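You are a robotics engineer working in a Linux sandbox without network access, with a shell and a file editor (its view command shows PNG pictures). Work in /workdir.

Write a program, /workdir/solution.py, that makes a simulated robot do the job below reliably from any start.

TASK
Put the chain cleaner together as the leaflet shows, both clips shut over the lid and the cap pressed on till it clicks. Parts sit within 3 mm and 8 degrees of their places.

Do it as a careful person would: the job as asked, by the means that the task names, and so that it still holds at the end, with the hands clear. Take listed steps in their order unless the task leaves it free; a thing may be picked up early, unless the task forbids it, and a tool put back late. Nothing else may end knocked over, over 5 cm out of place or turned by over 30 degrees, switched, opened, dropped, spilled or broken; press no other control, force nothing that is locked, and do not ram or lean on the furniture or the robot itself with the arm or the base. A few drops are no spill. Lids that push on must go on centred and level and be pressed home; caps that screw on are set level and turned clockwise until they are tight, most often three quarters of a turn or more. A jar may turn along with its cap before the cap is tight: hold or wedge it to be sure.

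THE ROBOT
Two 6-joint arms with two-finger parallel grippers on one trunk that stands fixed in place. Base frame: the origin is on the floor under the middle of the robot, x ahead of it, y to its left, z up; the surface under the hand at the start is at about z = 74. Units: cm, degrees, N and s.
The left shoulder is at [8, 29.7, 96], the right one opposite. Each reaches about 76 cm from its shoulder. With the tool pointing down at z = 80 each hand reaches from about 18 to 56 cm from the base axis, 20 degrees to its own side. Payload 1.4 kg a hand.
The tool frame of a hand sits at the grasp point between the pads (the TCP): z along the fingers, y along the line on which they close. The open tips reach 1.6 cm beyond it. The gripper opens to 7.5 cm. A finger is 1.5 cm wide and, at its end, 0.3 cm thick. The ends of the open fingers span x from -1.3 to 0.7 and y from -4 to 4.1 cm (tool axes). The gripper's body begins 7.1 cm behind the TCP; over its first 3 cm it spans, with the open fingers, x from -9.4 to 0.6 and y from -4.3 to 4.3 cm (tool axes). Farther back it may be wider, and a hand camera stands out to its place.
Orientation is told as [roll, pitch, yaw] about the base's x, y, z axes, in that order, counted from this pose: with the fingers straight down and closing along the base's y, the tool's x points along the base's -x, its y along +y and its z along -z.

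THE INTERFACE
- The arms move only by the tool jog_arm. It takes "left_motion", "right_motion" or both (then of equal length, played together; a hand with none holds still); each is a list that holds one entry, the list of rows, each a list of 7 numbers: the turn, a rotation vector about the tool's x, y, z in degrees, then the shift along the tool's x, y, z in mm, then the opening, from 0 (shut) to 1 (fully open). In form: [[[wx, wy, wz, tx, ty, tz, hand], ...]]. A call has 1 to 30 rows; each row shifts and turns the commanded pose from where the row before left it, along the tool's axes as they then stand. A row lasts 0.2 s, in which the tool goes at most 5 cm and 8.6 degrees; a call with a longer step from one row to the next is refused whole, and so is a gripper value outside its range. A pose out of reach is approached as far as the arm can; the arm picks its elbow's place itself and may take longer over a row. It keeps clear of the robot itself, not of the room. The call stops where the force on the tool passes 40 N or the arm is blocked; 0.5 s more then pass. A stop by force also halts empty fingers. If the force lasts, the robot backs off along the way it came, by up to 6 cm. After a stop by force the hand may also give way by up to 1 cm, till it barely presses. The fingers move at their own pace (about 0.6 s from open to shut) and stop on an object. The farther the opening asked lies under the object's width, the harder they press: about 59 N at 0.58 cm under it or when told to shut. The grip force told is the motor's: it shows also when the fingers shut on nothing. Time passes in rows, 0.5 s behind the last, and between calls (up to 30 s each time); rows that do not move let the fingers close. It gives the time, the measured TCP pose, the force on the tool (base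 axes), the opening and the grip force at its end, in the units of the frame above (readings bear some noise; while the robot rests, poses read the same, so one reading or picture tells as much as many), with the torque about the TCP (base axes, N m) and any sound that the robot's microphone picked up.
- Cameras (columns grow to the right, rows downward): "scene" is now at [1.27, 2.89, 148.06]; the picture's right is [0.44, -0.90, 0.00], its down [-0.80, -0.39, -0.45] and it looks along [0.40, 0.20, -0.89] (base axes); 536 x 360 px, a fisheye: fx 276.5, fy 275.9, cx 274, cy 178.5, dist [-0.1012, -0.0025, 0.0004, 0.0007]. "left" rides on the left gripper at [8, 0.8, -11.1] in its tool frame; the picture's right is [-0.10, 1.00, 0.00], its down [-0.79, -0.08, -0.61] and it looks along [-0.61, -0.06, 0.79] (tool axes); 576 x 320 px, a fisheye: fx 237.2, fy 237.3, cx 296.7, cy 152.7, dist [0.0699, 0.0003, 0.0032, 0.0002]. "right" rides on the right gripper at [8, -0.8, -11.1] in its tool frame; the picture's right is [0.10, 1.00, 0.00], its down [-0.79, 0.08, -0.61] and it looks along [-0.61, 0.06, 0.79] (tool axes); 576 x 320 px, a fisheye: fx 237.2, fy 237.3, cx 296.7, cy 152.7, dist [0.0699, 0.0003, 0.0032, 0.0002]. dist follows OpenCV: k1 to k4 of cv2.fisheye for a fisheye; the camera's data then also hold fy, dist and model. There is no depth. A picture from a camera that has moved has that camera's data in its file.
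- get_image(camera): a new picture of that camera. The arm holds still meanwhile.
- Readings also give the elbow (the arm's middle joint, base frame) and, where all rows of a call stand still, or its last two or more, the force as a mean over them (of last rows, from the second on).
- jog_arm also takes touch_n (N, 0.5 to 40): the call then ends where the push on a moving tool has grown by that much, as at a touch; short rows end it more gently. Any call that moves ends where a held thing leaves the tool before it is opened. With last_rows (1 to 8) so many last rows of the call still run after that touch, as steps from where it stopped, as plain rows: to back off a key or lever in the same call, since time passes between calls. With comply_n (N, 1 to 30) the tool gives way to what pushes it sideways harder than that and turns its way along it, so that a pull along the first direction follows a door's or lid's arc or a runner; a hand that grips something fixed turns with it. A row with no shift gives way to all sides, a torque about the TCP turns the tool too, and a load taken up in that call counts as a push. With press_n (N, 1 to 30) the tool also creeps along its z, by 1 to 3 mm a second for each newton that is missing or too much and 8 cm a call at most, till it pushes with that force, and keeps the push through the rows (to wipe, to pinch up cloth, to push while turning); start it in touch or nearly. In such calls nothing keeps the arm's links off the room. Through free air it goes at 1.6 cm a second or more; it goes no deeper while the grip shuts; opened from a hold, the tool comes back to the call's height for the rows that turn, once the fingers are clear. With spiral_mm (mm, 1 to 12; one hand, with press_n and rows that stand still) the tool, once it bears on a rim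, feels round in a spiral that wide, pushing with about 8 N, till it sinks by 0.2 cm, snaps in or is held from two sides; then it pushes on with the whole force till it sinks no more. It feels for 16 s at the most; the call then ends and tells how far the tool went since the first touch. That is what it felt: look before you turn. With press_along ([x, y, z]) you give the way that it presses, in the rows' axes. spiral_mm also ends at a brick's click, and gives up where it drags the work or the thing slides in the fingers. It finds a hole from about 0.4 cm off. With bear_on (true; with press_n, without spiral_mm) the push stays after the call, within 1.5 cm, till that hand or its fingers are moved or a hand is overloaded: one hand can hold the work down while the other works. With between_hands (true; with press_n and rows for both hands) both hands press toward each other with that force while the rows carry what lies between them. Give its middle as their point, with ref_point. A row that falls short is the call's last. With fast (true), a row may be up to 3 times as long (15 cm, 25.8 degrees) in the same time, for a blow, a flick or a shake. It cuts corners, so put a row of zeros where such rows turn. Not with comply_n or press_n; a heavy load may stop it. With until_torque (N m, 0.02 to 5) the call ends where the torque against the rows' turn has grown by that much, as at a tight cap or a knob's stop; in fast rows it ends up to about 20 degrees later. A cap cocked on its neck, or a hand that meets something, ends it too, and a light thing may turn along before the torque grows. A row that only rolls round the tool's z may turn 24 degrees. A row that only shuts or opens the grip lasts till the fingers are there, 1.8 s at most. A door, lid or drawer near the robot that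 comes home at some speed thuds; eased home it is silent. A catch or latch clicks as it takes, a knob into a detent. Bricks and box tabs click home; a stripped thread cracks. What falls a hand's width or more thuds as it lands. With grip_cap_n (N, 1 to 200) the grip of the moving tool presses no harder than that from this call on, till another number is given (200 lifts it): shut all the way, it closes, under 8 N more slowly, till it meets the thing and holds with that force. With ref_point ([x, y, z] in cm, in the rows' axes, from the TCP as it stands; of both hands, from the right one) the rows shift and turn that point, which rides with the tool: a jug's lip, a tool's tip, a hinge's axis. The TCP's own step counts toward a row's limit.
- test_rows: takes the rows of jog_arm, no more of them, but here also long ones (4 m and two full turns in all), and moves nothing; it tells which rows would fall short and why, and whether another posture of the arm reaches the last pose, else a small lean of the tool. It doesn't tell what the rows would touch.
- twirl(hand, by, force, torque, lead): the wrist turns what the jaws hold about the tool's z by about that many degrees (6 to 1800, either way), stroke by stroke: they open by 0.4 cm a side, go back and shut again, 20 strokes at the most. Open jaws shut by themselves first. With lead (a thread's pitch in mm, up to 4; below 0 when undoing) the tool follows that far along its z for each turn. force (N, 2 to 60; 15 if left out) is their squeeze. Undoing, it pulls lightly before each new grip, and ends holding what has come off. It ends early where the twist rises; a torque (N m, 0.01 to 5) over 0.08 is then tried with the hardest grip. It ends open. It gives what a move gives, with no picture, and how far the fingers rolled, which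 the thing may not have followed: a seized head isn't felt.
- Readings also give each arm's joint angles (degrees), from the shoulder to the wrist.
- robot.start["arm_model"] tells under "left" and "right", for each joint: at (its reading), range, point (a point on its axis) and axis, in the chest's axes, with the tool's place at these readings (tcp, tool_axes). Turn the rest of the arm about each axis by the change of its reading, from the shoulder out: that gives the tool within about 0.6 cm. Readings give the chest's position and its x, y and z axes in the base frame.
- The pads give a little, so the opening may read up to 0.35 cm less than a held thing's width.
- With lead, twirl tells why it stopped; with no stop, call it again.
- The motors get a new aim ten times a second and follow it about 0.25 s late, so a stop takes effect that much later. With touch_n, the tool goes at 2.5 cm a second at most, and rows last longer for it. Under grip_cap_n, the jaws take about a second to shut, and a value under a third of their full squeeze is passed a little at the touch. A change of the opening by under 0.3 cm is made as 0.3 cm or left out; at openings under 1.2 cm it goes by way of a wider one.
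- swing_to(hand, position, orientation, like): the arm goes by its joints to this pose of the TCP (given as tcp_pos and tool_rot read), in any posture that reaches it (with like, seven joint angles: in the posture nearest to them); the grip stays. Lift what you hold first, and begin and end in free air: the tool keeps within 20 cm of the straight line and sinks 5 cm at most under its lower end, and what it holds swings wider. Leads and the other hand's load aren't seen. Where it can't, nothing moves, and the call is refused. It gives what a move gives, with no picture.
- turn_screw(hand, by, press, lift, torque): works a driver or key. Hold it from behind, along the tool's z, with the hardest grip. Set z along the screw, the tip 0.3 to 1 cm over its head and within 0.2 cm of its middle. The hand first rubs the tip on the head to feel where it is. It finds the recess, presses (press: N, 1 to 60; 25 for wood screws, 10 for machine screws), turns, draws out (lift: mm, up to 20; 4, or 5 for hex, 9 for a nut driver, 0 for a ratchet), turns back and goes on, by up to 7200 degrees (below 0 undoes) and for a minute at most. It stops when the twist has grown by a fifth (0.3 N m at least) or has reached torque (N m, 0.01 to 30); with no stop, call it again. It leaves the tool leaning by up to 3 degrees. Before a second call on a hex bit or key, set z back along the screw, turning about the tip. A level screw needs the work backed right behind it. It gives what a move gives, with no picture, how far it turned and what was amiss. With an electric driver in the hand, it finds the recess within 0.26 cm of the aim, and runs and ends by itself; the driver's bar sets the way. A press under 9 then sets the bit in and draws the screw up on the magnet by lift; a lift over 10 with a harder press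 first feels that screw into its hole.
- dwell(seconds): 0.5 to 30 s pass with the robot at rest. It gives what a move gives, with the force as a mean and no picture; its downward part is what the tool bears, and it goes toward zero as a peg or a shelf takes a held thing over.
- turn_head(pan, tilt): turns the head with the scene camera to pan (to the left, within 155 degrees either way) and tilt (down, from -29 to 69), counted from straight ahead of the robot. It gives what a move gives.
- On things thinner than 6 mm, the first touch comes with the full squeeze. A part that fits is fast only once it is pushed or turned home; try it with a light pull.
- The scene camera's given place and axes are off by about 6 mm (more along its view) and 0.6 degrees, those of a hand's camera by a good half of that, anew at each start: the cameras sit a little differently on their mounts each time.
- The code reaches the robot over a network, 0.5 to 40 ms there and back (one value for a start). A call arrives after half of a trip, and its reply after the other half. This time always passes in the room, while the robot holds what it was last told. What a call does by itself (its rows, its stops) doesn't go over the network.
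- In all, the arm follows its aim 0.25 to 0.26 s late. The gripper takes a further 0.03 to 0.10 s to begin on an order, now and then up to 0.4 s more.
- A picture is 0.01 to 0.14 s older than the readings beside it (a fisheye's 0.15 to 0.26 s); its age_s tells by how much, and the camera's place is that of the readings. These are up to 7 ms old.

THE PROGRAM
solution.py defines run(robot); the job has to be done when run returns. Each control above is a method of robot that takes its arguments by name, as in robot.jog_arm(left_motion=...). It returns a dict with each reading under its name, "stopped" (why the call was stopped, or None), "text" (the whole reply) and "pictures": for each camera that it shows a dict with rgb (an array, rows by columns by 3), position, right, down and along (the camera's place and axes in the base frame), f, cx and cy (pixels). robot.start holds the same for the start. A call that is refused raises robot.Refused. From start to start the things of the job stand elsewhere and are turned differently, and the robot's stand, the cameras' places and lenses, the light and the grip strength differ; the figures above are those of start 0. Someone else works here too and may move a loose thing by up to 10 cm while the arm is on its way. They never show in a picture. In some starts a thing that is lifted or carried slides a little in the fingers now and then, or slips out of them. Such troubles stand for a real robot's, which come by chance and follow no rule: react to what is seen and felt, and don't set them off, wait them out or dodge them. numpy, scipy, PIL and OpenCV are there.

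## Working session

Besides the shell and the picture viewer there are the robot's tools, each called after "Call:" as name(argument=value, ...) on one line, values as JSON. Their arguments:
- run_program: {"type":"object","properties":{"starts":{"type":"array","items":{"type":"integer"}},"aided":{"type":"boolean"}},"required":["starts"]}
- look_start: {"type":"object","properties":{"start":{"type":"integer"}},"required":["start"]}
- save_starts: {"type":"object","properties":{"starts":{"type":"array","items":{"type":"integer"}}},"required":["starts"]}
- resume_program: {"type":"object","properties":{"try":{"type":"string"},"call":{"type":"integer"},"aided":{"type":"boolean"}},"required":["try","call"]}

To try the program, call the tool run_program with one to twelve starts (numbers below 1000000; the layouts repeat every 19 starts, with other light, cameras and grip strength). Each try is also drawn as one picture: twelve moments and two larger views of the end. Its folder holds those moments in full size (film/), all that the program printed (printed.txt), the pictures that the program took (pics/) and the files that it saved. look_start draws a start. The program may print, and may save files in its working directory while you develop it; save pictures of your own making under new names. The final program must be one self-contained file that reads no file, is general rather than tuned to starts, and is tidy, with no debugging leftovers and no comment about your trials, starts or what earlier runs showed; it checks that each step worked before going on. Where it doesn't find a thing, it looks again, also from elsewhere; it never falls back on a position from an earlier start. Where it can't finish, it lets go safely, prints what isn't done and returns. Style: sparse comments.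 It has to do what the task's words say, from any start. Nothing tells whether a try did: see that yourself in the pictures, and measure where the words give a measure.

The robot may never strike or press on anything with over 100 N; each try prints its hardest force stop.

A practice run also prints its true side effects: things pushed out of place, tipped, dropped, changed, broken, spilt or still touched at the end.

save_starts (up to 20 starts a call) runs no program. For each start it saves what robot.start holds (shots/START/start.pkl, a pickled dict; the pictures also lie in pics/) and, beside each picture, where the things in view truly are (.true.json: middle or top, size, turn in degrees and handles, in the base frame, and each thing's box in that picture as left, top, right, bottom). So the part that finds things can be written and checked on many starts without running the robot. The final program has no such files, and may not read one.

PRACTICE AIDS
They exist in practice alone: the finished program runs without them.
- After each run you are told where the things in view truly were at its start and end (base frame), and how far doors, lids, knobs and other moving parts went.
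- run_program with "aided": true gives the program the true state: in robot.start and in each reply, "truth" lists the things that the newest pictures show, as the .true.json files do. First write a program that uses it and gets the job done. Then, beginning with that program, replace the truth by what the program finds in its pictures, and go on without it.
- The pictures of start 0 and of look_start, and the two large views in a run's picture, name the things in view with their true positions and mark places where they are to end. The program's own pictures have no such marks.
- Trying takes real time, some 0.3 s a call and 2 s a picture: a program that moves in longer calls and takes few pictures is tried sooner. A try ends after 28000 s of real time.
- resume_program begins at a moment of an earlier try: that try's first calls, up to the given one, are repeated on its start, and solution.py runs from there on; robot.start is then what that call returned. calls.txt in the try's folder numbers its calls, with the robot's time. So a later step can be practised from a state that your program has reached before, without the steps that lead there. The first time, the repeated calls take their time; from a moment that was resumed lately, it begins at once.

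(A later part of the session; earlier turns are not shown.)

```bash
cd /workdir && cat src/m_job.py src/z_run.py
```

```text
# ---------------------------------------------------------------- the job

class Seat:
    """A part's place, how far above it the part meets a rim, and the play that it has there."""

    def __init__(self, place, entry, play, turns, top, base="tub", tip=(0, 0, 0), span=(0, 0), floor=0.0, dip=0.45, sunk=0.17,
                 above=((0.2, 0, 0.5),), lead=(0, 0), sight=(0, 1, 0), limits=(0.27, 6)):
        self.place, self.entry, self.play, self.base = shift(*place), entry, np.array(play), base
        self.tolerance = spread(*0.75 * self.play, 0.12, *turns)
        self.tip = shift(*tip)  # the point that goes in first
        self.ends = np.array([(*span, 0)]) * [[1], [-1]]  # from there to both ends that must sink in
        self.floor = floor  # the fingertips stay above this
        self.top = top  # where to press on the part
        self.above = above  # the way down to the opening
        self.lead = np.array([*lead, 0])  # where to aim first
        self.dip, self.sunk, self.sight, self.limits = dip, sunk, sight, limits

    def chance(self, errors, soft):
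        x, y, yaw = np.abs(np.moveaxis(errors, -1, 0))
        return sigmoid((self.play[0] - x) / soft) * sigmoid((self.play[1] - y - yaw * self.ends[0, 0]) / soft)


def wheel_seat(x):
    return Seat((x, 0, 4.1), 0.97, (0.12, 0.05), (1.2, 8, 1.5), (0, 0, 1.6), span=(0, 1.5), floor=4.9, sunk=0.31, limits=(0.3, 10))


SEATS = {
    "magnet": Seat((*CUP, 0.35), 1.05, (0.055, 0.055), (2, 2, 10), (0, 0, 2.2),
                   above=((0, -0.6, 2), (0, -0.5, 0.6), (0.2, 0, 0.5)), limits=(0.5, 14)),
    "sponge": Seat((6.11, 0, 0.35), 3.25, (0.11, 0.12), (1.2, 1.2, 1.5), (0, 0, 5.35), floor=5.05,
                   above=((-0.25, 0, 1.8), (-0.25, 0, 0.5))),
    "brush 1": wheel_seat(NOTCHES[0]),
    "paddle": wheel_seat(NOTCHES[1]),
    "brush 2": wheel_seat(NOTCHES[2]),
    "handle": Seat((SLOT - 0.04, -6.72, 0.2), 2.42, (0.05, 0.06), (1.5, 1.5, 2), (0, 2.3, 2.1), tip=(0, 4.3, 0), dip=0.3,
                   above=((0, -0.6, 1.5), (0, -0.6, 0.6), (0.2, -0.05, 0.5)), lead=(0.04, 0.05), sight=(-0.75, 0.65, 0), limits=(0.3, 6)),
    "lid": Seat((0, 0, 4.25), 0.55, (0.2, 0.1), (1.2, 0.7, 0.7), (-1.5, 0, 2.8), span=(7.5, 0),
                above=((3.5, 0, 1.5), (-0.6, 0.2, 1.5, 6, 18, 1.2), (-0.6, 0.2, 0.5, 6, 18, 1.2)), limits=(0.3, 3)),
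    "cap": Seat((0, 0, 3.05), 0.62, (0.055, 0.055), (1.5, 1.5, 15), (0, 0, 1.26), base="lid", dip=0.35, limits=(0.35, 8)),
}
HEEL = shift(-7.5, 2.2)  # the corner of the lid that goes on first
HEAD_VIEWS = ((35, 55), (-18, 55), (10, 55))
GAP = 0.25
SLIM = 1.5


class Job(Hands):
    def __init__(self, robot):
        super().__init__(robot)
        self.site, self.done = None, []

    def unknown(self):
        return [name for name, thing in self.things.items() if thing.T is None]

    def scan(self, views=HEAD_VIEWS):
        """Maps the table with the head camera. Gives, for each missing thing, places where it may be."""
        hints = []
        for hand in HANDS:
            self.park(hand)
        for pan, tilt in views:
            self.rig.turn_head(pan, tilt)
            picture = self.rig.look("scene")
            self.finder.map(picture)
            for name in self.unknown():
                hints += [(score, name, T[:3, 3]) for score, T in self.finder.search(picture, name, 6) if score > 0.3]
        return [hint[1:] for hint in sorted(hints, key=lambda h: (h[1] != "tub", -h[0]))]

    def inspect(self, point):
        """Looks at a place from near by, and takes in whatever missing thing shows there."""
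        views = [(*self.planner.view(hand, point[None], lambda d: 1.5 * (1 + d[2]) + 4 * bool(self.held(hand))), hand) for hand in HANDS]
        _, q, hand = min(views, key=lambda v: v[0])
        if q is None:
            return
        self.travel(hand, q, None if self.held(hand) else OPEN)
        self.see(hand, *[name for name, thing in self.things.items() if thing.T is not None and thing.parent is None])
        for name in self.unknown():
            self.finder.identify(self.picture, name)
        self.finder.map(self.picture)

    def search(self, *wanted):
        """Looks till the wanted things are known: where they were, where the head camera hints, then everywhere."""
        def visit(places):
            looked = []
            for name, point in places:
                if set(wanted) & set(self.unknown()) and name in self.unknown() and all(np.linalg.norm(point - p) > 5 for p in looked):
                    looked.append(point)
                    self.inspect(np.r_[point[:2], TABLE + 1.5])

        visit([(name, self.things[name].last) for name in wanted if self.things[name].last is not None])
        for thorough in (False, True):
            missing = [name for name in wanted if name in self.unknown()]
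            if missing:
                visit([hint for hint in self.scan() if hint[0] in missing])
            if missing and thorough:
                spots = self.finder.blind_spots()
                visit([(name, point) for point in spots for name in missing])

    def prepare(self):
        for hand in HANDS:
            self.rig.follow(hand, self.rig.joint_path(hand, [PARK]), OPEN)
            if hand not in self.world.calibrated:
                self.rig.look(hand)
        for name, point in self.scan():
            if name in self.unknown() and name == "tub":
                self.inspect(point)
        self.search(*KINDS)

    def need(self, name):
        """Finds a thing, and whatever else has gone from its place, so that nothing is set on it."""
        lost = [n for n in self.unknown() if n == name or self.things[n].last is not None]
        self.search(*lost)
        for n in lost:
            self.things[n].last = None
        if name in self.unknown():
            raise Failed(f"the {name} was not found")

    def move(self, name):
        _, pick, goal = self.planner.transfer(name, self.goals(name), name != "tub")
        if pick is None:
            if self.things[name].parent is None:
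                self.lose(name)
            raise Failed(f"the {name} is out of reach")
        say("  move", name, pick.hand, round(pick.cost, 1), goal[:2, 3], round(yaw_of(goal)))  #D
        self.take(name, pick)
        self.put_down(pick.hand, name, goal)

    def misplaced(self, coming=None):
        """Chooses the site for the work, where the left hand works well and the right one can watch.
        Gives the things to be moved for it."""
        self.need("tub")
        tub, site = self.world.pose("tub"), self.planner.work_pose()
        patience = np.inf if "handle" in self.done else 6 if self.done else 3
        placed = self.things["tub"].parent is None and self.planner.work_cost(tub) < self.planner.work_cost(site) + patience
        self.site = tub if placed else site
        return [name for name in self.planner.in_the_way(self.site) if not (placed and name == coming)] + ["tub"] * (not placed)

    def goals(self, name):
        return [(0, self.site)] * (name == "tub") + self.planner.spots(name, self.site)[:150]

    def set_up_tub(self, coming):
        for _ in range(8):
            names = self.misplaced(coming)
            if not names:
                return
            self.move(names[0])
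        raise Failed("the tub could not be set up")

    def fetch(self, name):
        for hop in range(4):
            self.need(name)
            picks = self.planner.picks(name, "left", True)
            if picks and picks[0].cost < 2.5 + 2 * hop:
                return self.take(name, picks[0])
            self.move(name)
        raise Failed(f"the {name} could not be taken")

    def holding(self, name, x, y, z, pitch=0, roll=0, yaw=0):
        """The left hand's pose that has the part so far from its mouth. The lid may lean on its heel."""
        lean = HEEL @ turn(z=yaw) @ turn(y=-pitch) @ turn(x=-roll) @ inv(HEEL)
        return self.mouth(name) @ shift(x, y, z) @ lean @ inv(self.things[name].T @ SEATS[name].tip)

    def watch(self, name):
        """Sets the right hand's camera to see a part's place from the front, out of the left hand's way."""
        seat, planner, width = SEATS[name], self.planner, self.rig.arms["left"].width + 1
        poses = [self.holding(name, *at) for at in ((0, 0, 0), (0, 0, -seat.entry), (0, 0, 3.5), *seat.above)]
        joints = [q for q in (self.rig.solve("left", T) for T in poses) if q is not None] + [self.rig.joints("left")]
        claims, palm = [planner.claim("left", q, width) for q in joints], [(None, MODELS["palm"][0], poses[0], None)]
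        length = 1 + seat.ends[0, 0]
        points = apply(self.mouth(name), box(-length, length, -0.3 * length, 0.3 * length, -2, 2))
        front, own = self.world.pose("tub")[:3, :3] @ seat.sight, unit(points.mean(0) - apply(poses[0], np.array(LENS)))
        for extra in (0, 1.5, 3.5):
            _, q = planner.view("right", points, lambda d: 4 * (d @ own) ** 2 + (1 - d @ front), SLIM,
                                [(centres, radii + extra) for centres, radii in claims], palm, aside=38)
            if q is not None:
                self.travel("right", q, SLIM)
                if self.rig.hindrance("left", joints, width) != "arm":
                    return self.unsettle_arm("right")
        raise Failed("the right hand finds no place to watch from")

    def check_work(self, name, hands=HANDS):
        """Updates the part and the tub, and makes sure that both are there."""
        work, there = [name, "tub"] + ["lid"] * (name == "cap"), []
        for hand in hands:
            covered = name == "lid" and np.linalg.norm(self.offset(name)[0][:2]) < 2
            there.append(self.check_grip(hand, *work[:1 if covered else None]) if self.held(hand) == name else self.see(hand, *work))
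        if all(not seen.get("tub") and not seen.get("lid") for seen in there):
            if not self.finder.identify(self.picture, "tub"):
                self.lose("tub")
            raise Moved("the tub is not where it was")
        return [seen[name] for seen in there]

    def mouth(self, name):
        seat = SEATS[name]
        return self.world.pose(seat.base) @ shift(z=seat.entry) @ seat.place @ seat.tip

    def offset(self, name):
        """The part's error from its mouth in x, y and yaw, and the height of its higher end."""
        T = inv(self.mouth(name)) @ self.world.pose(name) @ SEATS[name].tip
        return np.r_[T[:2, 3], np.radians(yaw_of(T))], apply(T, SEATS[name].ends)[:, 2].max()

    def approach(self, name):
        above = SEATS[name].above
        for points in (above[:1], above[1:]):
            if points:
                self.check_work(name)
                self.rig.line("left", [self.holding(name, *point) for point in points])

    def start_afresh(self, name):
        """Goes back up, and doubts what the pictures have told so far."""
        way = [(0, 0, 1.5), SEATS[name].above[0]] if name == "lid" else SEATS[name].above[::-1]
        self.rig.line("left", [self.holding(name, *point) for point in way])
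        for moved in (name, "tub"):
            self.unsettle(moved)
        for hand in HANDS:
            self.unsettle_arm(hand)

    def engage(self, name):
        """Sets the part down on its opening by the shoulder alone, hop after hop, till it sinks in.
        Each miss tells where the opening is not."""
        rig, thing, seat = self.rig, self.things[name], SEATS[name]
        guesses = self.planner.random.standard_t(4, (3000, 3)) * (0.05, 0.05, 0.001 * seat.ends[0, 0]) + seat.lead
        belief, rim = np.ones(len(guesses)), 0.0

        def swung(height):
            return rig.joints("left") + np.eye(6)[1] * (height - self.offset(name)[1]) / down[2]

        for hop in range(24):
            if hop % 8 == 0:
                if hop:
                    self.start_afresh(name)
                self.approach(name)
                belief, rim = belief ** 0.6, 0.0
            down = rig.arms["left"].kin.jacobian(rig.joints("left"), self.mouth(name)[:3, 3])[:3, 1]
            aim = guesses[(seat.chance(guesses[:500, None] - guesses, 0.02) @ belief).argmax()] if hop else seat.lead
            for _ in range(1 if hop % 8 else 2):
                if hop % 2 == 0:
                    self.check_work(name)
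                goal = shift(*down * GAP / down[2]) @ self.mouth(name) @ pose(rot((0, 0, aim[2])), (*aim[:2], rim))
                if np.abs(self.miss("left", thing.T @ seat.tip, goal, seat.tolerance, False)[0][3:5]).max() > 3.5:
                    say("    ASKEW")  #D
                    self.approach(name)
                error = self.steer("left", thing.T @ seat.tip, goal, seat.tolerance, arc=True)
                if self.offset(name)[1] > rim + GAP + 0.9:
                    raise Failed(f"something is in the way of the {name}")
            if (error * seat.tolerance)[:2].max() > 0.2:
                say("    WIDE", error)  #D
                continue
            inside = rig.tool_at("left", swung(rim - 0.12))
            deeper = shift(*-0.08 * unit(down[:2]), -seat.dip) @ inside
            rig.follow("left", [swung(rim - 0.12)] * 3 + rig.straight("left", [inside, deeper], 0.15), free=False)
            landed, height = self.offset(name)
            say("    HOP", name, hop, self.steered, 10 * aim * (1, 1, 5.7), 10 * landed * (1, 1, 5.7), round(10 * height, 1))  #D
            self.unsettle("tub", 0.15)
            if height < rim - seat.sunk:
                self.unsettle("tub")
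                self.unsettle(name, 0.5)
                self.check_work(name)
                say("    IN?", round(10 * self.offset(name)[1], 1))  #D
                if self.offset(name)[1] < rim - seat.sunk:
                    return
            landed[:2] -= (down @ self.mouth(name)[:3, :2]) / down[2] * min(0, height - rim)
            belief *= 1 - 0.8 * seat.chance(landed - guesses, 0.012)
            rim += 0.5 * np.clip(self.offset(name)[1] - rim, -0.05, 0.15)
            rig.follow("left", [swung(rim + GAP + 0.1)])
        raise Failed(f"the {name} does not go in")

    def hook_lid(self):
        """Hooks the leaning lid over a corner of the tub. While it swings level, it draws the tub along,
        first lengthways and then sideways, and so lines it up."""
        lid = self.things["lid"]

        def hover(*point):
            self.steer("left", lid.T @ HEEL, self.holding("lid", *point) @ lid.T @ HEEL, SEATS["lid"].tolerance, tries=4)
            self.tell("HOVER")  #D

        def draw(points, x, y):
            self.rig.line("left", [self.holding("lid", *point) for point in points], step=0.11, free=False)
            self.things["tub"].T = self.things["tub"].T @ shift(x, y)
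            self.unsettle("tub", 0.8)
            self.check_work("lid", ["right"])
            self.tell("DRAWN")  #D

        for _ in range(5):
            self.approach("lid")
            for z in (0.2, -0.4):
                self.check_work("lid", ["right"])
                self.rig.line("left", [self.holding("lid", -0.6, 0.2, z, 6, 18, 1.2)], step=0.2, free=False)
                hover(-0.6, 0.2, z, 6, 18, 1.2)
            draw([(0.2, 0.2, -0.4, 6, 18, 1.2), (0.3, 0.2, -0.4, 2, 18, 1.2), (0.6, 0.2, -0.4, 0, 18, 1.2)], 0.55, 0)
            draw([(0.2, -0.2, -0.4, 0, 18), (0.2, -0.45, -0.4, 0, 7), (0.2, -0.8, -0.42, 0, 2), (0.2, -0.85, -0.45)], 0.15, -0.8)
            self.check_work("lid")
            self.tell("LEVEL")  #D
            if self.offset("lid")[1] < -0.17:
                return
            self.start_afresh("lid")
        raise Failed("the lid does not go on")

    def tell(self, label):  #D
        T = inv(self.mouth("lid")) @ self.world.pose("lid")  #D
        say("    " + label, self.steered, "heel", 10 * ((T @ HEEL)[:3, 3] - HEEL[:3, 3]), "rot", np.degrees(rotvec(T[:3, :3])), "high", round(10 * self.offset("lid")[1], 1), self.rig.reply["left_ft_force"])  #D

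    def lower(self, name):
        """Leads an engaged part down to its seat."""
        world, seat, before = self.world, SEATS[name], np.inf
        for push in range(7):
            height = self.offset(name)[1]
            tips = (inv(world.pose(seat.base)) @ world.pose("left") @ shift(z=1.6))[2, 3] - seat.floor
            left = min(height + seat.entry, tips)
            say("    DOWN", push, round(height + seat.entry, 2), round(tips, 2), self.rig.reply["left_ft_force"])  #D
            if left < 0.14 or left < (0.32 if push < 4 else max(0.4, seat.entry / 2)) and before - left < 0.04:
                return
            step = min(left + 0.1 + 0.12 * push, max(1.0, left / 2), tips)
            self.rig.line("left", [self.holding(name, 0, 0, height - step)], step=0.3, free=False)
            self.unsettle("tub")
            self.unsettle(name, 0.3)
            self.check_work(name)
            before = left
        raise Failed(f"the {name} jams")

    def insert(self, name):
        """Brings the held part into its place and lets it go."""
        seat = SEATS[name]
        checkpoint(self, "insert")  #D
        self.travel("left", shift(z=2.5) @ self.holding(name, *seat.above[0]))
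        self.unsettle(name, 0.3)
        self.unsettle("tub", 0.3)
        self.check_grip("left", name, "tub")
        self.watch(name)
        if name == "lid":
            self.hook_lid()
        else:
            self.engage(name)
        self.lower(name)
        self.let_go("left", name, 0.45)
        self.world.put(name, seat.base, seat.place, np.zeros(6))
        self.lift("left", 4)

    def sits(self, name):
        """Looks at a part that was let go, and tells whether it is in its place."""
        seat = SEATS[name]
        self.unsettle("tub", 0.5)
        self.unsettle(name)
        if True not in self.check_work(name):
            self.lose(name)
            raise Failed(f"the {name} is not in its place")
        T, axis = inv(seat.place) @ self.things[name].T, 1 if self.things[name].kind in (*REST, "handle") else 2
        errors = np.maximum(apply(T @ seat.tip - seat.tip, seat.ends), (-np.inf, -np.inf, -0.1))
        distance, angle = np.linalg.norm(errors, axis=1).max(), np.degrees(np.arccos(min(1, T[axis, axis])))
        say("    SEATED", name, 10 * (T @ seat.tip - seat.tip)[:3, 3], round(angle, 1), round(10 * distance, 1))  #D
        return distance < seat.limits[0] and angle < seat.limits[1]

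    def second_look(self, name):
        point, depth, _, yaws, _ = GRIPS[KINDS[name]][0]
        self.need("tub")
        self.travel("left", shift(z=5) @ self.world.pose("tub") @ SEATS[name].place @ grasp(point, depth, yaws[0], 0), OPEN)
        return self.sits(name)

    def press(self, name, forces, aside=0.0):
        """Presses on a fitted part with the shut fingers, harder and harder till it clicks."""
        rig, world, tips, yaw = self.rig, self.world, shift(z=1.6), GRIPS[KINDS[name]][0][3][0]

        def goal(up):
            point = apply(world.pose(name), np.array(SEATS[name].top) + (0, aside, 0))
            return shift(*point + (0, 0, up)) @ turn(z=yaw_of(world.pose("tub")) + yaw) @ pose(DOWN)

        self.travel("left", goal(3) @ inv(tips), 0)
        rig.line("left", [goal(0.7) @ inv(tips)])
        self.check_work(name)
        self.steer("left", tips, goal(0.4), spread(0.12, 0.12, 0.2, 2, 2, 5), arc=True)
        rig.line("left", [goal(-0.1) @ inv(tips)], free=False)
        for force in forces:
            rig.bear_down("left", force, tips[:3, 3])
            say("    PRESS", force, rig.reply["left_ft_force"], 10 * (inv(goal(0)) @ world.pose("left") @ tips)[:3, 3], rig.heard)  #D
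            if self.clicked():
                break
        rig.bear_down("left", 0, tips[:3, 3])
        self.lift("left", 3)

    def clicked(self):
        return "snap" in self.rig.heard or "click" in self.rig.heard

    def fit(self, name):
        if self.things[name].parent == "tub" and self.second_look(name):
            return
        if self.held("left") != name:
            self.set_up_tub(name)
            self.fetch(name)
        self.rig.heard = ""
        self.insert(name)
        placed = self.sits(name)
        if name == "cap":
            if placed:
                self.press(name, (8, 14, 20, 26, 31))
                placed = self.clicked()
        elif (name == "lid" or not placed) and np.linalg.norm((self.things[name].T - SEATS[name].place)[:2, 3]) < 0.5:
            self.press(name, (20,) if name == "lid" else (6,))
            placed = self.sits(name)
        if not placed:
            raise Failed(f"the {name} does not sit right")

    def shut_clip(self, side):
        """Swings a clip up with one finger of the leaning hand, then squeezes it home."""
        rig, world, finger = self.rig, self.world, shift(0, side * OPEN / 2, 1.1)
        width = 3.3 + (3.3 if world.clips[-side] < 5 else 2.48)

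        def lip(angle, lean, out=0.0, back=0.0):
            point = apply(clip_pose(side, angle), np.array([0, 0.6, 2.26]))
            return world.pose("tub") @ shift(1.3, *point[1:]) @ turn(x=-side * lean) @ pose(DOWN) @ shift(0, side * out, -back)

        self.need("tub")
        self.park("right")
        if world.clips[side] < 80:
            rig.heard = ""
            self.press("lid", (22,), 1.3 * side)
        self.travel("left", lip(80, 48, 0.7, 4) @ inv(finger), OPEN)
        for back in (1.5, 0):
            self.check_work("lid", ["left"])
            rig.line("left", [lip(80, 48, 0.5, back) @ inv(finger)])
        self.check_work("lid", ["left"])
        self.steer("left", finger, lip(80, 48, 0.3), spread(0.25, 0.2, 0.2, 3, 3, 3), tries=4)
        stroke = [lip(angle, lean) @ inv(finger) for angle, lean in ((65, 45), (50, 38), (35, 28), (22, 15), (12, 0))]
        rig.line("left", stroke, step=0.4, free=False)
        world.set_clips({side: 14})
        self.unsettle("tub", 0.5)
        self.see("left", "tub", "lid")
        rig.line("left", [world.pose("tub") @ grasp((1.1, side * (3.3 - width / 2), 5.45), 0.5, 0, 0)], free=False)
        rig.heard = ""
        for force in (15, 25, 36, 48):
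            rig.grip("left", 0, force)
            reached = rig.arms["left"].width
            say("    CLIP", side, force, reached, rig.reply["left_grasp_force"], rig.heard)  #D
            if self.clicked() or reached < width:
                break
        rig.grip("left", OPEN)
        self.lift("left", 4)
        self.unsettle("tub")
        if not self.clicked() and abs(reached - width + 0.1) > 0.15:
            raise Failed("a clip does not shut")
        world.set_clips({side: 0})
        self.check_work("lid", ["left"])

    def recover(self, keep=None):
        """Frees the hands and puts down what they hold, except for a part to be kept for another try."""
        for hand in HANDS:
            self.rig.reset_command(hand)
        self.separate()
        for hand in HANDS:
            name = self.held(hand)
            if name and self.rig.arms[hand].width < 0.6:
                self.lose(name)
            if self.world.pose(hand)[2, 3] < TABLE + 11:
                if not self.held(hand) and self.rig.arms[hand].opening == 0:
                    self.rig.grip(hand, self.rig.arms[hand].width + 1)
                self.lift(hand, 4)
        for hand in HANDS:
            name = self.held(hand)
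            if name and (self.misplaced() or (hand, name) != ("left", keep)):
                goal = self.planner.set_down(name, self.goals(name))
                if goal is None:
                    raise Failed(f"there is no place for the {name}")
                self.put_down(hand, name, goal)

    def attempt(self, step, *arguments, tries=9):
        keep = None
        for n in range(tries):
            try:
                if n:
                    self.recover(keep)
                say("STEP", step.__name__, arguments, n)  #D
                checkpoint(self)  #D
                return step(*arguments)
            except Failed as reason:
                say("  FAILED", reason)  #D
                checkpoint(self, "failed")  #D
                keep = arguments[0] if isinstance(reason, Moved) and step == self.fit else None
                if n == tries - 1:
                    raise

    def withdraw(self):
        self.recover(None)
        for hand in HANDS:
            self.park(hand)

    def assemble(self):
        """Does the steps in the leaflet's order. Gives those that are not done, and why."""
        steps = {name: (self.fit, name) for name in SEATS if name != "cap"}
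        steps.update({"back clip": (self.shut_clip, 1), "front clip": (self.shut_clip, -1), "cap": (self.fit, "cap")})
        try:
            self.attempt(self.prepare, tries=3)
            for name, step in steps.items():
                self.attempt(*step)
                self.done.append(name)
        except Failed as reason:
            return [name for name in steps if name not in self.done], reason
        return [], None


def run(robot):
    job = Job(robot)
    left_over, reason = job.assemble()
    try:
        job.attempt(job.withdraw, tries=3)
    except Failed as problem:
        print(f"The hands could not be cleared: {problem}.")
    if left_over:
        print(f"Not done: {', '.join(left_over)} ({reason}).")
```

```bash
cd /workdir && cat src/h_rig.py src/j_plan.py
```

```text
# ---------------------------------------------------------------- moving and looking

PARK = np.array([-45, -5, 100, 85, 90, 0.0])
OPEN = 7.5
# How far each joint trails its command, moving down (row 0) and up (row 1) in angle.
LAG = np.array([[-0.45, -1.9, -1.0, -1.3, -1.0, -0.8], [0.45, 1.4, 0.9, 1.0, 1.0, 0.8]])
STIFFNESS = np.array([80, 80, 80, 10, 10, 10.0])  # N m / rad


class Stopped(Failed):
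    """A move ended early."""


class Arm:
    def __init__(self, start, hand):
        self.kin = Kinematics(start, hand)
        self.q = self.kin.read(start, hand)
        self.aim, self.width, self.opening = self.q.copy(), start[hand + "_gripper_width"], OPEN
        self.lag, self.adrift = LAG.copy(), False


def between(A, B, step=1.0, angle=4.0):
    r, d = rotvec(A[:3, :3].T @ B[:3, :3]), B[:3, 3] - A[:3, 3]
    n = int(max(np.linalg.norm(d) / step, np.degrees(np.linalg.norm(r)) / angle)) + 1
    return [pose(A[:3, :3] @ rot(r * t), A[:3, 3] + d * t) for t in np.arange(1, n + 1) / n]


def rows_through(poses, opening):
    steps = [inv(a) @ b for a, b in zip(poses, poses[1:])]
    return [[*map(float, np.r_[np.degrees(rotvec(s[:3, :3])), 10 * s[:3, 3]]), opening / OPEN] for s in steps]


class Rig:
    def __init__(self, robot):
        self.robot = robot
        self.arms = {hand: Arm(robot.start, hand) for hand in HANDS}
        self.world = World(self.arms)
        self.reply, self.still, self.heard = robot.start, True, ""
        for camera, data in robot.start["pictures"].items():
            self.world.picture(camera, data)

    def note(self, reply):
        self.reply = reply
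        self.heard += " ".join(line for line in reply["text"].split("\n") if line.startswith("heard"))
        for hand, arm in self.arms.items():
            q = arm.kin.read(reply, hand)
            self.world.arm_moved(hand, np.maximum(np.abs(q - arm.q) - 0.06, 0), 0)
            arm.q, arm.width = q, reply[hand + "_gripper_width"]

    def reset_command(self, hand):
        """After a stop the arm's command is unknown. A swing to where it stands makes it known again."""
        arm, q = self.arms[hand], self.arms[hand].q
        position, orientation, like = (list(self.reply[hand + key]) for key in ("_tcp_pos", "_tool_rot", "_joint angles"))
        try:
            self.note(self.robot.swing_to(hand=hand, position=position, orientation=orientation, like=like))
            arm.aim, arm.adrift = q, False
        except self.robot.Refused:
            arm.adrift = True

    def send(self, hand, aims, opening=None, pause=0, **options):
        """Plays joint commands as rows of tool steps."""
        arm = self.arms[hand]
        if arm.adrift:
            self.reset_command(hand)
        arm.opening = arm.opening if opening is None else float(np.clip(opening, 0, OPEN))
        aims = np.clip([arm.aim] + list(aims), arm.kin.low + 0.7, arm.kin.high - 0.7)
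        poses = [arm.kin.forward(arm.aim)]
        for aim in aims[1:]:
            poses += between(poses[-1], arm.kin.forward(aim), 4.5, 8)
        rows = rows_through(poses + poses[-1:] * pause, arm.opening)
        self.world.arm_moved(hand, 0, np.abs(np.diff(aims, axis=0)).sum(0))
        before, arm.aim, self.still = arm.aim, aims[-1], pause >= 2
        for i in range(0, len(rows), 30):
            try:
                self.note(self.robot.jog_arm(**{hand + "_motion": [rows[i:i + 30]]}, **options))
            except self.robot.Refused as reason:
                arm.aim, arm.adrift = (before, arm.adrift) if i == 0 else (arm.q.copy(), True)
                raise Stopped(f"a move of the {hand} arm was refused: {reason}")
            if self.reply["stopped"] or "out of reach" in self.reply["text"]:
                arm.aim, arm.adrift, self.still = arm.q.copy(), True, False
                raise Stopped(f"the {hand} arm stopped: {self.reply['stopped'] or 'out of reach'}")

    def joints(self, hand):
        """True joint angles as far as they are known."""
        arm = self.arms[hand]
        return arm.q + self.world.joint_error(hand, arm.q, arm.aim - arm.q)

    def solve(self, hand, T, margin=0.0):
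        """True joint angles for a true pose, or None where the readings could not get there."""
        kin = self.arms[hand].kin
        q = kin.inverse(inv(self.world.base(hand)[0]) @ T, -12)
        if q is None:
            return None
        read = q - self.world.joint_error(hand, q, np.zeros(6))
        free = (read > kin.low + 1.5 + margin) & (read < kin.high - 1.5 - margin)
        return q if free.all() and 23 + 2 * margin < read[2] < 168 - margin and read[0] < 80 - margin else None

    def hindrance(self, hand, path, opening):
        """Asks what would stop the arm along a path: nothing, the other arm or something else."""
        arm = self.arms[hand]
        path = [path[i] for i in np.unique(np.linspace(0, len(path) - 1, 29).round().astype(int))]
        aims = [arm.aim] + [q - self.world.joint_error(hand, q, np.zeros(6)) + (0.5, 0, 1.5, 0, 0, 0) for q in path]
        try:
            reply = self.robot.test_rows(**{hand + "_motion": [rows_through([arm.kin.forward(q) for q in aims], opening)]})
        except self.robot.Refused:
            return "refused"
        return None if "fall short" not in reply["text"] else "arm" if "the other arm" in reply["text"] else "body"

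    def follow(self, hand, path, opening=None, free=True, least=0.1, **options):
        """Leads the true joints along a path. Each command runs ahead by the joint's friction, and
        comes back at the end, so that the joint does not creep on."""
        arm = self.arms[hand]
        at, aim, aims = self.joints(hand), arm.aim.copy(), []
        way, moved = np.zeros(6, int), np.zeros(6, bool)

        def command(q, lag):
            return q - self.world.joint_error(hand, q, lag) + lag

        for q in path:
            go = np.abs(q - at) > least
            way, at, moved = np.where(go, q > at, way), np.where(go, q, at), moved | go
            aim = np.where(go, command(at, arm.lag[way, np.arange(6)]), aim)
            aims.append(aim)
        self.send(hand, aims + [aim] * 3 + [np.where(moved, command(at, arm.lag.mean(0)), aim)], opening, 1, **options)
        self.still = True
        if free:
            arm.lag[way, np.arange(6)] += 0.25 * moved * np.clip(at - self.joints(hand), -0.6, 0.6)
            arm.lag = np.clip(arm.lag, LAG - 0.9, LAG + 0.9)

    def bear_down(self, hand, force, local):
        """Pushes straight down with a point on the tool, by commanding the joints past where they are."""
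        arm = self.arms[hand]
        point = apply(arm.kin.forward(arm.q), np.array(local))
        give = np.degrees(arm.kin.jacobian(arm.q, point)[2] * -force * 1.8 / np.pi / STIFFNESS)
        aim = arm.q + give + arm.lag.mean(0) + np.clip(give, -1, 1) * (arm.lag[1] - arm.lag[0]) / 2
        self.send(hand, np.linspace(arm.aim, aim, 5)[1:], pause=4)

    def straight(self, hand, poses, step):
        """Joint angles along straight lines through the poses."""
        poses, goals = poses[:1], poses[1:]
        for goal in goals:
            poses += between(poses[-1], goal, step, 4 * step)
        path = [self.solve(hand, T, -1) for T in poses[1:]]
        if path[-1] is None:
            raise Failed(f"the {hand} hand cannot reach there")
        return [q for q in path if q is not None]

    def line(self, hand, goals, step=0.8, **options):
        self.follow(hand, self.straight(hand, [self.world.pose(hand)] + goals, step), **options)

    def tool_at(self, hand, q):
        return self.world.base(hand)[0] @ self.arms[hand].kin.forward(q)

    def joint_path(self, hand, goals, ease=0.5):
        """Joint angles, a row apart, from goal to goal."""
        kin, path = self.arms[hand].kin, [self.joints(hand)]
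        for goal in goals:
            start = path[-1]
            n = int(1.3 * max(len(between(kin.forward(start), kin.forward(goal), 3.0, 7)), np.abs(goal - start).max() / 7)) + 1
            t = np.arange(1, n + 1) / n
            path += list(start + np.outer(t - ease * np.sin(2 * np.pi * t) / (2 * np.pi), goal - start))
        return path[1:]

    def grip(self, hand, opening, force=None):
        options = {} if force is None else {"grip_cap_n": force}
        self.send(hand, [], opening, pause=4 if force is None else 8, **options)

    def turn_head(self, pan, tilt):
        self.note(self.robot.turn_head(pan=pan, tilt=tilt))
        self.still = False

    def look(self, camera):
        if not self.still:
            self.note(self.robot.dwell(seconds=0.5))
            self.still = True
        return self.world.picture(camera, self.robot.get_image(camera=camera)["pictures"][camera])


# ---------------------------------------------------------------- planning

AROUND = range(0, 360, 15)
# Ways to grip: point in the thing, how far the tips go past it, width, turns of the tool, cost.
# The first one, with its first turn, is the grip for fitting the part.
WHEEL_GRIPS = [((0, 0, 1.25), 0.4, 1.8, (0,), 0), ((0, 0, 0.1), 0.6, 3.3, (90, 270), 1)]
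GRIPS = {
    "tub": [((-2.7, 0, 4.2), 0.6, 4.4, (0, 180), 0), ((3.6, 0, 4.3), 0.6, 4.4, (0, 180), 1.5)],
    "magnet": [((0, 0, 1.75), 0.45, 1.6, (270,), 0)],
    "sponge": [((0, 0, 4.85), 0.45, 3.6, (0,), 0), ((0, 0, 4.2), 0.6, 2.0, (90,), 0.3),
               ((0, 0, 4.9), 0.65, 4.0, range(10, 175, 5), 2)],
    "brush": WHEEL_GRIPS,
    "paddle": WHEEL_GRIPS,
    "handle": [((0, 0.3, 1.1), 0.7, 2.1, (270, 90), 0)],
    "lid": [((-1.5, 0, 2.25), 0.5, 4.4, (0,), 0), ((0, 0, 3.4), 0.4, 1.3, AROUND[:12], 1.5)],
    "cap": [((0, 0, 0.75), 0.45, 2.1, (0,), 0)],
}
FITTING_TILTS = {"magnet": (-8, 0), "handle": (-3, 5), "sponge": (0, 15), "lid": (0, 12), "cap": (0, 15)}
TILTS = (0, 15, 30, 40, 48, 56, 60, 64, -15)
RAISING_TILTS = (-38, -44, -50)
END_OVER_END = {"sponge": shift(z=5.37) @ turn(x=180)}
APART = 3.0
LENS = (8.4, 0, -12)
BALLS = np.array([[*LENS, 2.4], [3.5, 0, -12, 2.2], [-4.4, 0, -9.5, 5.2], [-4.4, 0, -15, 4.2]])
FINGER_BALLS = np.array([[0, 0.2, 0.9, 0.9], [-0.9, 0.4, -1, 1.6], [-1.2, 1.1, -4.3, 2.2], [-4, 0.9, -3.8, 2.0], [-8, 1.2, -5.2, 2.1]])


def grasp(point, depth, yaw, tilt):
    return shift(*point) @ turn(z=yaw) @ turn(y=-tilt) @ pose(DOWN) @ shift(z=depth - 1.6)


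def symmetries(kind, lying):
    turns = [turn(z=a) for a in {0: AROUND, 180: (0, 180), 360: (0,)}[PERIOD.get(kind, 180)]]
    if kind in REST:
        return [S @ turn(y=-a) for S in turns for a in TILTS]
    return turns + [END_OVER_END[kind] @ S for S in turns if lying]


def other(hand):
    return HANDS[hand == "left"]


def home(q):
    return np.r_[min(q[0], 50), PARK[1:5], q[5]]


class Pick:
    def __init__(self, cost, hand, symmetry, grip, width):
        self.cost, self.hand, self.symmetry, self.grip, self.width = cost, hand, symmetry, grip, width
        self.opening = min(OPEN, width + 1.7)


class Planner:
    def __init__(self, rig, finder):
        self.rig, self.world, self.finder = rig, rig.world, finder
        self.random = np.random.default_rng(0)
        self.fingers = [MODELS[name][0].cloud for name in ("finger+", "finger-")]

    def obstacles(self, *without):
        return [b for b in self.world.bodies() if b[0] not in HANDS + without and self.world.root(b[0]) not in without]

    @staticmethod
    def distance(p, obstacles):
        d = np.full(len(p), 9.0)
        for _, solid, T, _ in obstacles:
            near = np.linalg.norm(p - apply(T, solid.centre), axis=1) < solid.radius + 7
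            if near.any():
                d[near] = np.minimum(d[near], solid.distance(apply(inv(T), p[near])))
        return d

    def balls(self, hand, q, width):
        """The arm and hand as spheres: centres and radii."""
        _, joints, T = self.rig.arms[hand].kin.chain(q)
        own = np.concatenate([BALLS] + [(FINGER_BALLS + (0, width / 2, 0, 0)) * (1, s, 1, 1) for s in (-1, 1)])
        links = np.concatenate([np.linspace(a, b, 6)[1:] for a, b in zip(joints[1:5], joints[2:])])
        return apply(self.world.base(hand)[0], np.r_[apply(T, own[:, :3]), links]), np.r_[own[:, 3], np.full(len(links), 4.2)]

    def claim(self, hand, q=None, width=None):
        """The spheres where the robot reckons them, with the room that it keeps around its links."""
        arm = self.rig.arms[hand]
        read = arm.q if q is None else q - self.world.joint_error(hand, q, np.zeros(6))
        centres, radii = self.balls(hand, read, arm.width if width is None else width)
        return apply(inv(self.world.base(hand)[0]), centres), radii + (np.arange(len(radii)) >= 14)

    @staticmethod
    def apart(a, b):
        return (np.linalg.norm(a[0][:, None] - b[0], axis=2) - a[1][:, None] - b[1]).min()

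    def near_body(self, hand, q):
        centres, radii = self.balls(hand, q, OPEN)
        return q[2] > 142 or q[0] > 70 or (centres[:14, 0] - radii[:14]).min() < 17

    def strain(self, hand, T, margin=2.0):
        """Joint angles for a pose and a cost that grows toward the joints' limits, or None."""
        q = self.rig.solve(hand, T, margin)
        if q is None:
            return None
        kin = self.rig.arms[hand].kin
        room = np.r_[np.minimum(q - kin.low, kin.high - q), q[2] - 25, 150 - q[2], 75 - q[0]].clip(0)
        return q, np.exp(-room / 8).sum() + (abs(q[4] - 90) / 70) ** 2 + (q[5] / 170) ** 2

    def hand_cost(self, hand, T, opening, obstacles, near_body=np.inf, margin=0.3):
        """Cost of bringing the hand down to a pose; infinite where it would not fit."""
        found = self.strain(hand, T)
        if found is None or self.rig.solve(hand, shift(z=4) @ T) is None:
            return np.inf
        tips = np.concatenate([apply(T @ shift(y=s * opening / 2), cloud) for s, cloud in zip((1, -1), self.fingers)])
        centres, radii = (np.delete(v, np.s_[4:14], 0) for v in self.balls(hand, found[0], opening))
        fine = min(self.distance(tips + (0, 0, up), obstacles).min() for up in (0, 2))
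        coarse = (np.minimum(self.distance(centres, obstacles), centres[:, 2] - TABLE) - radii).min()
        clutter = min(self.finder.clearance(tips).min(), (self.finder.clearance(centres) - radii).min())
        if fine < margin or coarse < 0.2 or tips[:, 2].min() < TABLE + 0.1 or clutter < -3:
            return np.inf
        return (found[1] + (tilt_of(T) / 45) ** 2 + 1.5 * max(0, 1.2 - fine) + max(0, 1.5 - coarse)
                + 1.2 * max(0, 1.5 - clutter) + (near_body if self.near_body(hand, found[0]) else 0))

    def permitted(self, hand, T, opening):
        ends = [self.rig.solve(hand, shift(z=up) @ T, -2) for up in (4, -0.3)]
        if ends[0] is None or ends[1] is None:
            return False
        path = self.rig.joint_path(hand, [home(ends[0])] + ends)
        return not any(self.near_body(hand, q) for q in ends) or self.rig.hindrance(hand, path, opening) in (None, "arm")

    def picks(self, name, hand, fitting, count=1, at=None):
        """Ways to take a thing, best first."""
        thing = self.world.things[name]
        at, obstacles, out = self.world.pose(name) if at is None else at, self.obstacles(name), []
        rolls, lying = thing.kind in REST, thing.kind in END_OVER_END and at[2, 2] < 0.5
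        for i, (point, depth, width, yaws, cost) in enumerate(GRIPS[thing.kind][:1 if fitting else None]):
            tilts = FITTING_TILTS.get(thing.kind, (0,)) if fitting or (rolls and i == 0) else RAISING_TILTS if lying else TILTS
            for symmetry in [np.eye(4)] if rolls and i else symmetries(thing.kind, lying):
                for yaw in yaws[:1 if fitting else None]:
                    for k, tilt in enumerate(tilts):
                        T = at @ symmetry @ grasp(point, depth, yaw, tilt)
                        if thing.parent is None and abs(T[2, 1]) > 0.2:
                            continue
                        low = apply(T, np.array([[0.55, 0, 1.6], [-0.55, 0, 1.6]]))[:, 2].min()
                        T = shift(z=max(0, TABLE + 0.28 - low)) @ T
                        pick = Pick(cost + 0.4 * k * fitting, hand, symmetry, inv(at @ symmetry) @ T, width)
                        pick.cost += self.hand_cost(hand, T, pick.opening, obstacles, np.inf if fitting else 1.5, 0.0 if thing.parent else 0.3)
                        out.append(pick)
        out = sorted((p for p in out if p.cost < np.inf), key=lambda p: p.cost)[:40]
        return list(islice((p for p in out if self.permitted(hand, at @ p.symmetry @ p.grip, p.opening)), count))

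    def work_zone(self, tub):
        """Points on the table that the tub, its handle and the fingers around them need."""
        zone = np.r_[np.mgrid[-8:9:2, -5:6:2].reshape(2, -1).T, np.mgrid[-6:-1:2, -12:-5:2].reshape(2, -1).T, [[6, -7], [8, -7]]]
        return apply(tub, np.c_[zone, np.full(len(zone), 0.8)])

    def in_the_way(self, tub):
        zone = self.work_zone(tub)
        return [name for name, thing in self.world.things.items() if name != "tub" and thing.T is not None and thing.parent is None
                and self.distance(zone, [b for b in self.obstacles() if b[0] == name]).min() < 1.6]

    def work_cost(self, tub):
        """How awkward it is to fit the parts with the tub in this pose."""
        offset = tub[:2, 3] - self.rig.arms["left"].kin.foot
        radius, azimuth = np.linalg.norm(offset), np.degrees(np.arctan2(offset[1], offset[0]))
        room = self.finder.clearance(np.r_[self.work_zone(tub), apply(tub, box(9, 11, -2, 2, 6.5, 6.5))]).min()
        return (((radius - 31) / 6) ** 2 + ((azimuth + 24) / 16) ** 2 + (wrap(yaw_of(tub) - azimuth) / 12) ** 2
                + 4 * max(0, 2 - room) + 3 * max(0, 35.5 - tub[0, 3]))

    def work_pose(self):
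        foot = self.rig.arms["left"].kin.foot
        poses = [shift(*foot, TABLE) @ turn(z=a) @ shift(x=r) for a in range(-44, 5, 4) for r in np.arange(27, 40, 1.5)]
        poses = sorted(poses, key=self.work_cost)[:60]
        return min(poses, key=lambda T: self.work_cost(T) + 1.5 * len(self.in_the_way(T)))

    def spots(self, name, site):
        """Free places on the table near the left arm, best first: cost and pose.
        They lie off the site for the work, and for the tub on the way to it."""
        thing, obstacles, out = self.world.things[name], self.obstacles(name), []
        zone, cloud = self.work_zone(site), thing.cloud()[::3]
        foot = self.rig.arms["left"].kin.foot
        for x, y in np.mgrid[24:56:2.5, -14:52:2.5].reshape(2, -1).T:
            radius = np.linalg.norm((x, y) - foot)
            for yaw in range(0, min(PERIOD.get(thing.kind, 180), 360) or 1, 30) if 24 < radius < 49 else ():
                T = thing.on_table(x, y, yaw)
                p = apply(T, cloud)
                room, cost = self.finder.clearance(p * (1, 1, 0)).min() - 1, ((radius - 36) / 11) ** 2
                if name == "tub":
                    cost += 4.5 + abs(wrap(yaw - yaw_of(site))) / 60 + np.linalg.norm((x, y) - site[:2, 3]) / 15
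                else:
                    room = min(room, np.linalg.norm(p[:, None, :2] - zone[:, :2], axis=2).min() - 0.5)
                if room > 1.5:
                    room = min(room, self.distance(p, obstacles).min())
                if room > 1.5:
                    out.append((cost + 0.5 * max(0, 4.5 - room), T))
        return sorted(out, key=lambda t: t[0])

    def transfer(self, name, goals, then_fit):
        """The best way to carry a thing to one of the goals: a pick, and the pose in which it is put down."""
        thing, obstacles = self.world.things[name], self.obstacles(name)
        picks = sorted((p for hand in HANDS for p in self.picks(name, hand, False, 8)), key=lambda p: p.cost)
        turns = np.arange(0, 360, PERIOD.get(thing.kind, 180) or 30)
        best = (np.inf, None, None)
        for cost, goal in goals:
            if not picks or cost + picks[0].cost > best[0]:
                break
            ways = []
            for pick in picks:
                for T in (goal @ turn(z=a) @ (pick.symmetry if thing.kind in REST else np.eye(4)) for a in turns):
                    found = self.strain(pick.hand, T @ pick.grip)
                    if found is not None:
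                        ways.append((pick.cost + found[1], pick, T))
            for _, pick, T in sorted(ways, key=lambda w: w[0])[:3]:
                total = cost + pick.cost + 0.7 * self.hand_cost(pick.hand, T @ pick.grip, pick.opening, obstacles)
                if total < best[0] and then_fit:
                    total += min([p.cost for p in self.picks(name, "left", True, at=goal)] + [8])
                if total < best[0]:
                    best = total, pick, T
        return best

    def set_down(self, name, goals):
        """The best of the goals for a thing as it is held."""
        thing, obstacles = self.world.things[name], self.obstacles(name)
        turns, ways = np.arange(0, 360, PERIOD.get(thing.kind, 180) or 30), []
        for cost, goal in goals:
            for T in (goal @ turn(z=a) for a in turns):
                found = self.strain(thing.parent, T @ inv(thing.T))
                ways += [] if found is None else [(cost + found[1], cost, T)]
        ways = [(cost + self.hand_cost(thing.parent, T @ inv(thing.T), thing.width + 1.5, obstacles), T)
                for _, cost, T in sorted(ways, key=lambda w: w[0])[:60]]
        return min(ways + [(1e3, None)], key=lambda w: w[0])[1]

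    def room(self, centres, radii, obstacles):
        free = np.minimum(self.distance(centres, obstacles), self.finder.clearance(centres))
        return (np.minimum(free, centres[:, 2] - TABLE) - radii).min()

    def view(self, hand, points, wish, opening=OPEN, keep_clear=(), blockers=(), aside=0):
        """Joint angles from which the hand's camera sees some points well. wish gives the cost of a direction."""
        mount, obstacles, now = self.world.mounts[hand], self.obstacles(), self.rig.joints(hand)
        target, picture = points.mean(0), self.world.latest[hand]
        low, high = np.array([(19, -360, 17, -100, 12, -aside), (36, 720, 88, 100, 22, aside)])

        def judge(choice):
            distance, azimuth, elevation, roll, above, beside = choice
            sight = turn(z=azimuth) @ turn(y=elevation - 90) @ turn(z=roll) @ pose(DOWN)
            eye = shift(*target) @ sight @ shift(z=-distance)
            tool = eye @ turn(x=beside) @ turn(y=above) @ shift(*-mount[:3, 3])
            found = self.strain(hand, tool, 4)
            if found is None:
                return np.inf, None, choice
            (q, cost), eye = found, eye[:3, 3]
            claim = self.claim(hand, q, opening)
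            fault = max(0, 3.3 - self.room(*self.balls(hand, q, opening), obstacles)) + 3 * self.near_body(hand, q)
            fault += max([0] + [APART + 0.6 - self.apart(claim, b) for b in keep_clear])
            fault += sum(3 * (solid.hit(apply(inv(T), eye), (target - eye)[None] @ T[:3, :3])[0] < 1) for _, solid, T, _ in blockers)
            cost += distance / 6 + wish(sight[:3, 2]) + np.abs(q - now).sum() / 400 + (beside / 60) ** 2
            cost += 4 * np.mean(~picture.shows(picture.project(apply(inv(tool @ mount), points)), 10))
            return cost + 4 * fault, q if fault < 0.6 else None, choice

        found = [judge(self.random.uniform(low, high)) for _ in range(500)]
        for size in (1, 1, 0.6, 0.6, 0.3, 0.3) if keep_clear else (0.6,):
            found = sorted(found, key=lambda t: t[0])[:10]
            found += [judge(np.clip(self.random.normal(choice, size * np.array([3, 20, 8, 20, 3, 12])), low, high))
                      for _, _, choice in found for _ in range(12)]
        say("      view", min(found, key=lambda t: t[0])) if keep_clear else 0  #D
        return min([t[:2] for t in found if t[1] is not None] + [(np.inf, None)], key=lambda t: t[0])

    def burden(self, hand, q, width):
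        """The spheres of an arm together with the points of what it holds."""
        centres, radii = self.balls(hand, q, width)
        for thing in self.world.things.values():
            if thing.parent == hand:
                cloud = apply(self.rig.tool_at(hand, q) @ thing.T, thing.cloud()[::4])
                centres, radii = np.r_[centres, cloud], np.r_[radii, np.zeros(len(cloud))]
        return centres, radii

    def margins(self, hand, path, ends):
        """The way gone at each point of a path, and the room that is wanted there."""
        points = [self.rig.tool_at(hand, q)[:3, 3] for q in path]
        gone = np.r_[0, np.cumsum(np.linalg.norm(np.diff(points, axis=0), axis=1))]
        return gone, np.minimum(3.0, np.minimum(ends[0] + 0.3 * gone, ends[1] + 0.3 * (gone[-1] - gone)) - 0.4)

    def low_ways(self, hand, goal, width, ends):
        """Paths that rise only where something stands, so that a load has not far to fall. The lowest comes first."""
        rig, start, obstacles, out = self.rig, self.rig.joints(hand), self.obstacles(hand), []
        first, middle, last = (rig.tool_at(hand, q) for q in (start, (start + goal) / 2, goal))
        across = unit(np.cross(last[:3, 3] - first[:3, 3], (0, 0, 1)))
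        for via in (rig.solve(hand, shift(*d * across) @ middle) for d in (0, -5, 5, -10, 10)):
            if via is not None:
                path = [start] + rig.joint_path(hand, [via, goal], 0)
                gone, needed = self.margins(hand, path, ends)
                rises = [next((h for h in range(20) if self.room(centres + (0, 0, h), radii, obstacles) > least + 0.3), 20)
                         for (centres, radii), least in zip((self.burden(hand, q, width) for q in path), needed)]
                rises = (rises - 0.8 * np.abs(gone[:, None] - gone)).max(1)
                path = [rig.solve(hand, shift(z=h) @ rig.tool_at(hand, q)) for q, h in zip(path, rises)]
                if all(q is not None for q in path):
                    out.append(rig.joint_path(hand, path[:1]) + path[1:-1] + list(np.linspace(path[-1], goal, int(rises[-1] / 2) + 2)))
        return sorted(out, key=lambda path: sum(rig.tool_at(hand, q)[2, 3] - TABLE - 4 for q in path))

    def high_ways(self, hand, goal):
        rig, start = self.rig, self.rig.joints(hand)

        def raised(q, height):
            T = rig.tool_at(hand, q)
            up = rig.solve(hand, shift(z=max(0, TABLE + height - T[2, 3])) @ T)
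            return [] if up is None or T[2, 3] > TABLE + height - 1 else [up]

        both = [home(start), home(goal)]
        return [rig.joint_path(hand, raised(start, height) + vias + raised(goal, height) + [goal])
                for height, vias in ((0, []), (12, []), (15, []), (18, []), (14, both[:1]), (14, both[1:]), (14, both), (0, both))]

    def route(self, hand, goal, opening, shun):
        """A joint path to the goal that keeps clear of the table's things, its distance from the other arm,
        and what would still hinder it."""
        rig, obstacles, partner = self.rig, self.obstacles(hand), self.claim(other(hand))
        width = rig.arms[hand].width if opening is None else opening
        laden = any(thing.parent == hand for thing in self.world.things.values())

        def room(q):
            spheres = self.burden(hand, q, width)
            return self.room(*spheres, obstacles), min(self.apart(b, partner) for b in (spheres, self.claim(hand, q, width)))

        ends, best = (room(rig.joints(hand))[0], room(goal)[0]), (-np.inf,)
        for path in (self.low_ways(hand, goal, width, ends) if laden else []) + self.high_ways(hand, goal):
            free, apart = np.array([room(q) for q in path]).T
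            worth, apart, hindrance = min(0, (free - self.margins(hand, path, ends)[1]).min() + 0.5 * laden), apart.min(), None
            if worth > best[0] and (apart < 8 or any(self.near_body(hand, q) for q in path)):
                hindrance = rig.hindrance(hand, path, width)
                worth, apart = worth - 50 * (hindrance not in (None, "arm")), min(apart, -8) if hindrance == "arm" else apart
            worth += shun * min(0, apart - APART)
            if worth > best[0]:
                best = worth, path, apart, hindrance
            if worth == 0:
                break
        say("      route", hand, round(best[0], 1), len(best[1]), round(best[2], 1)) if best[0] < 0 else 0  #D
        return best[1:]
```

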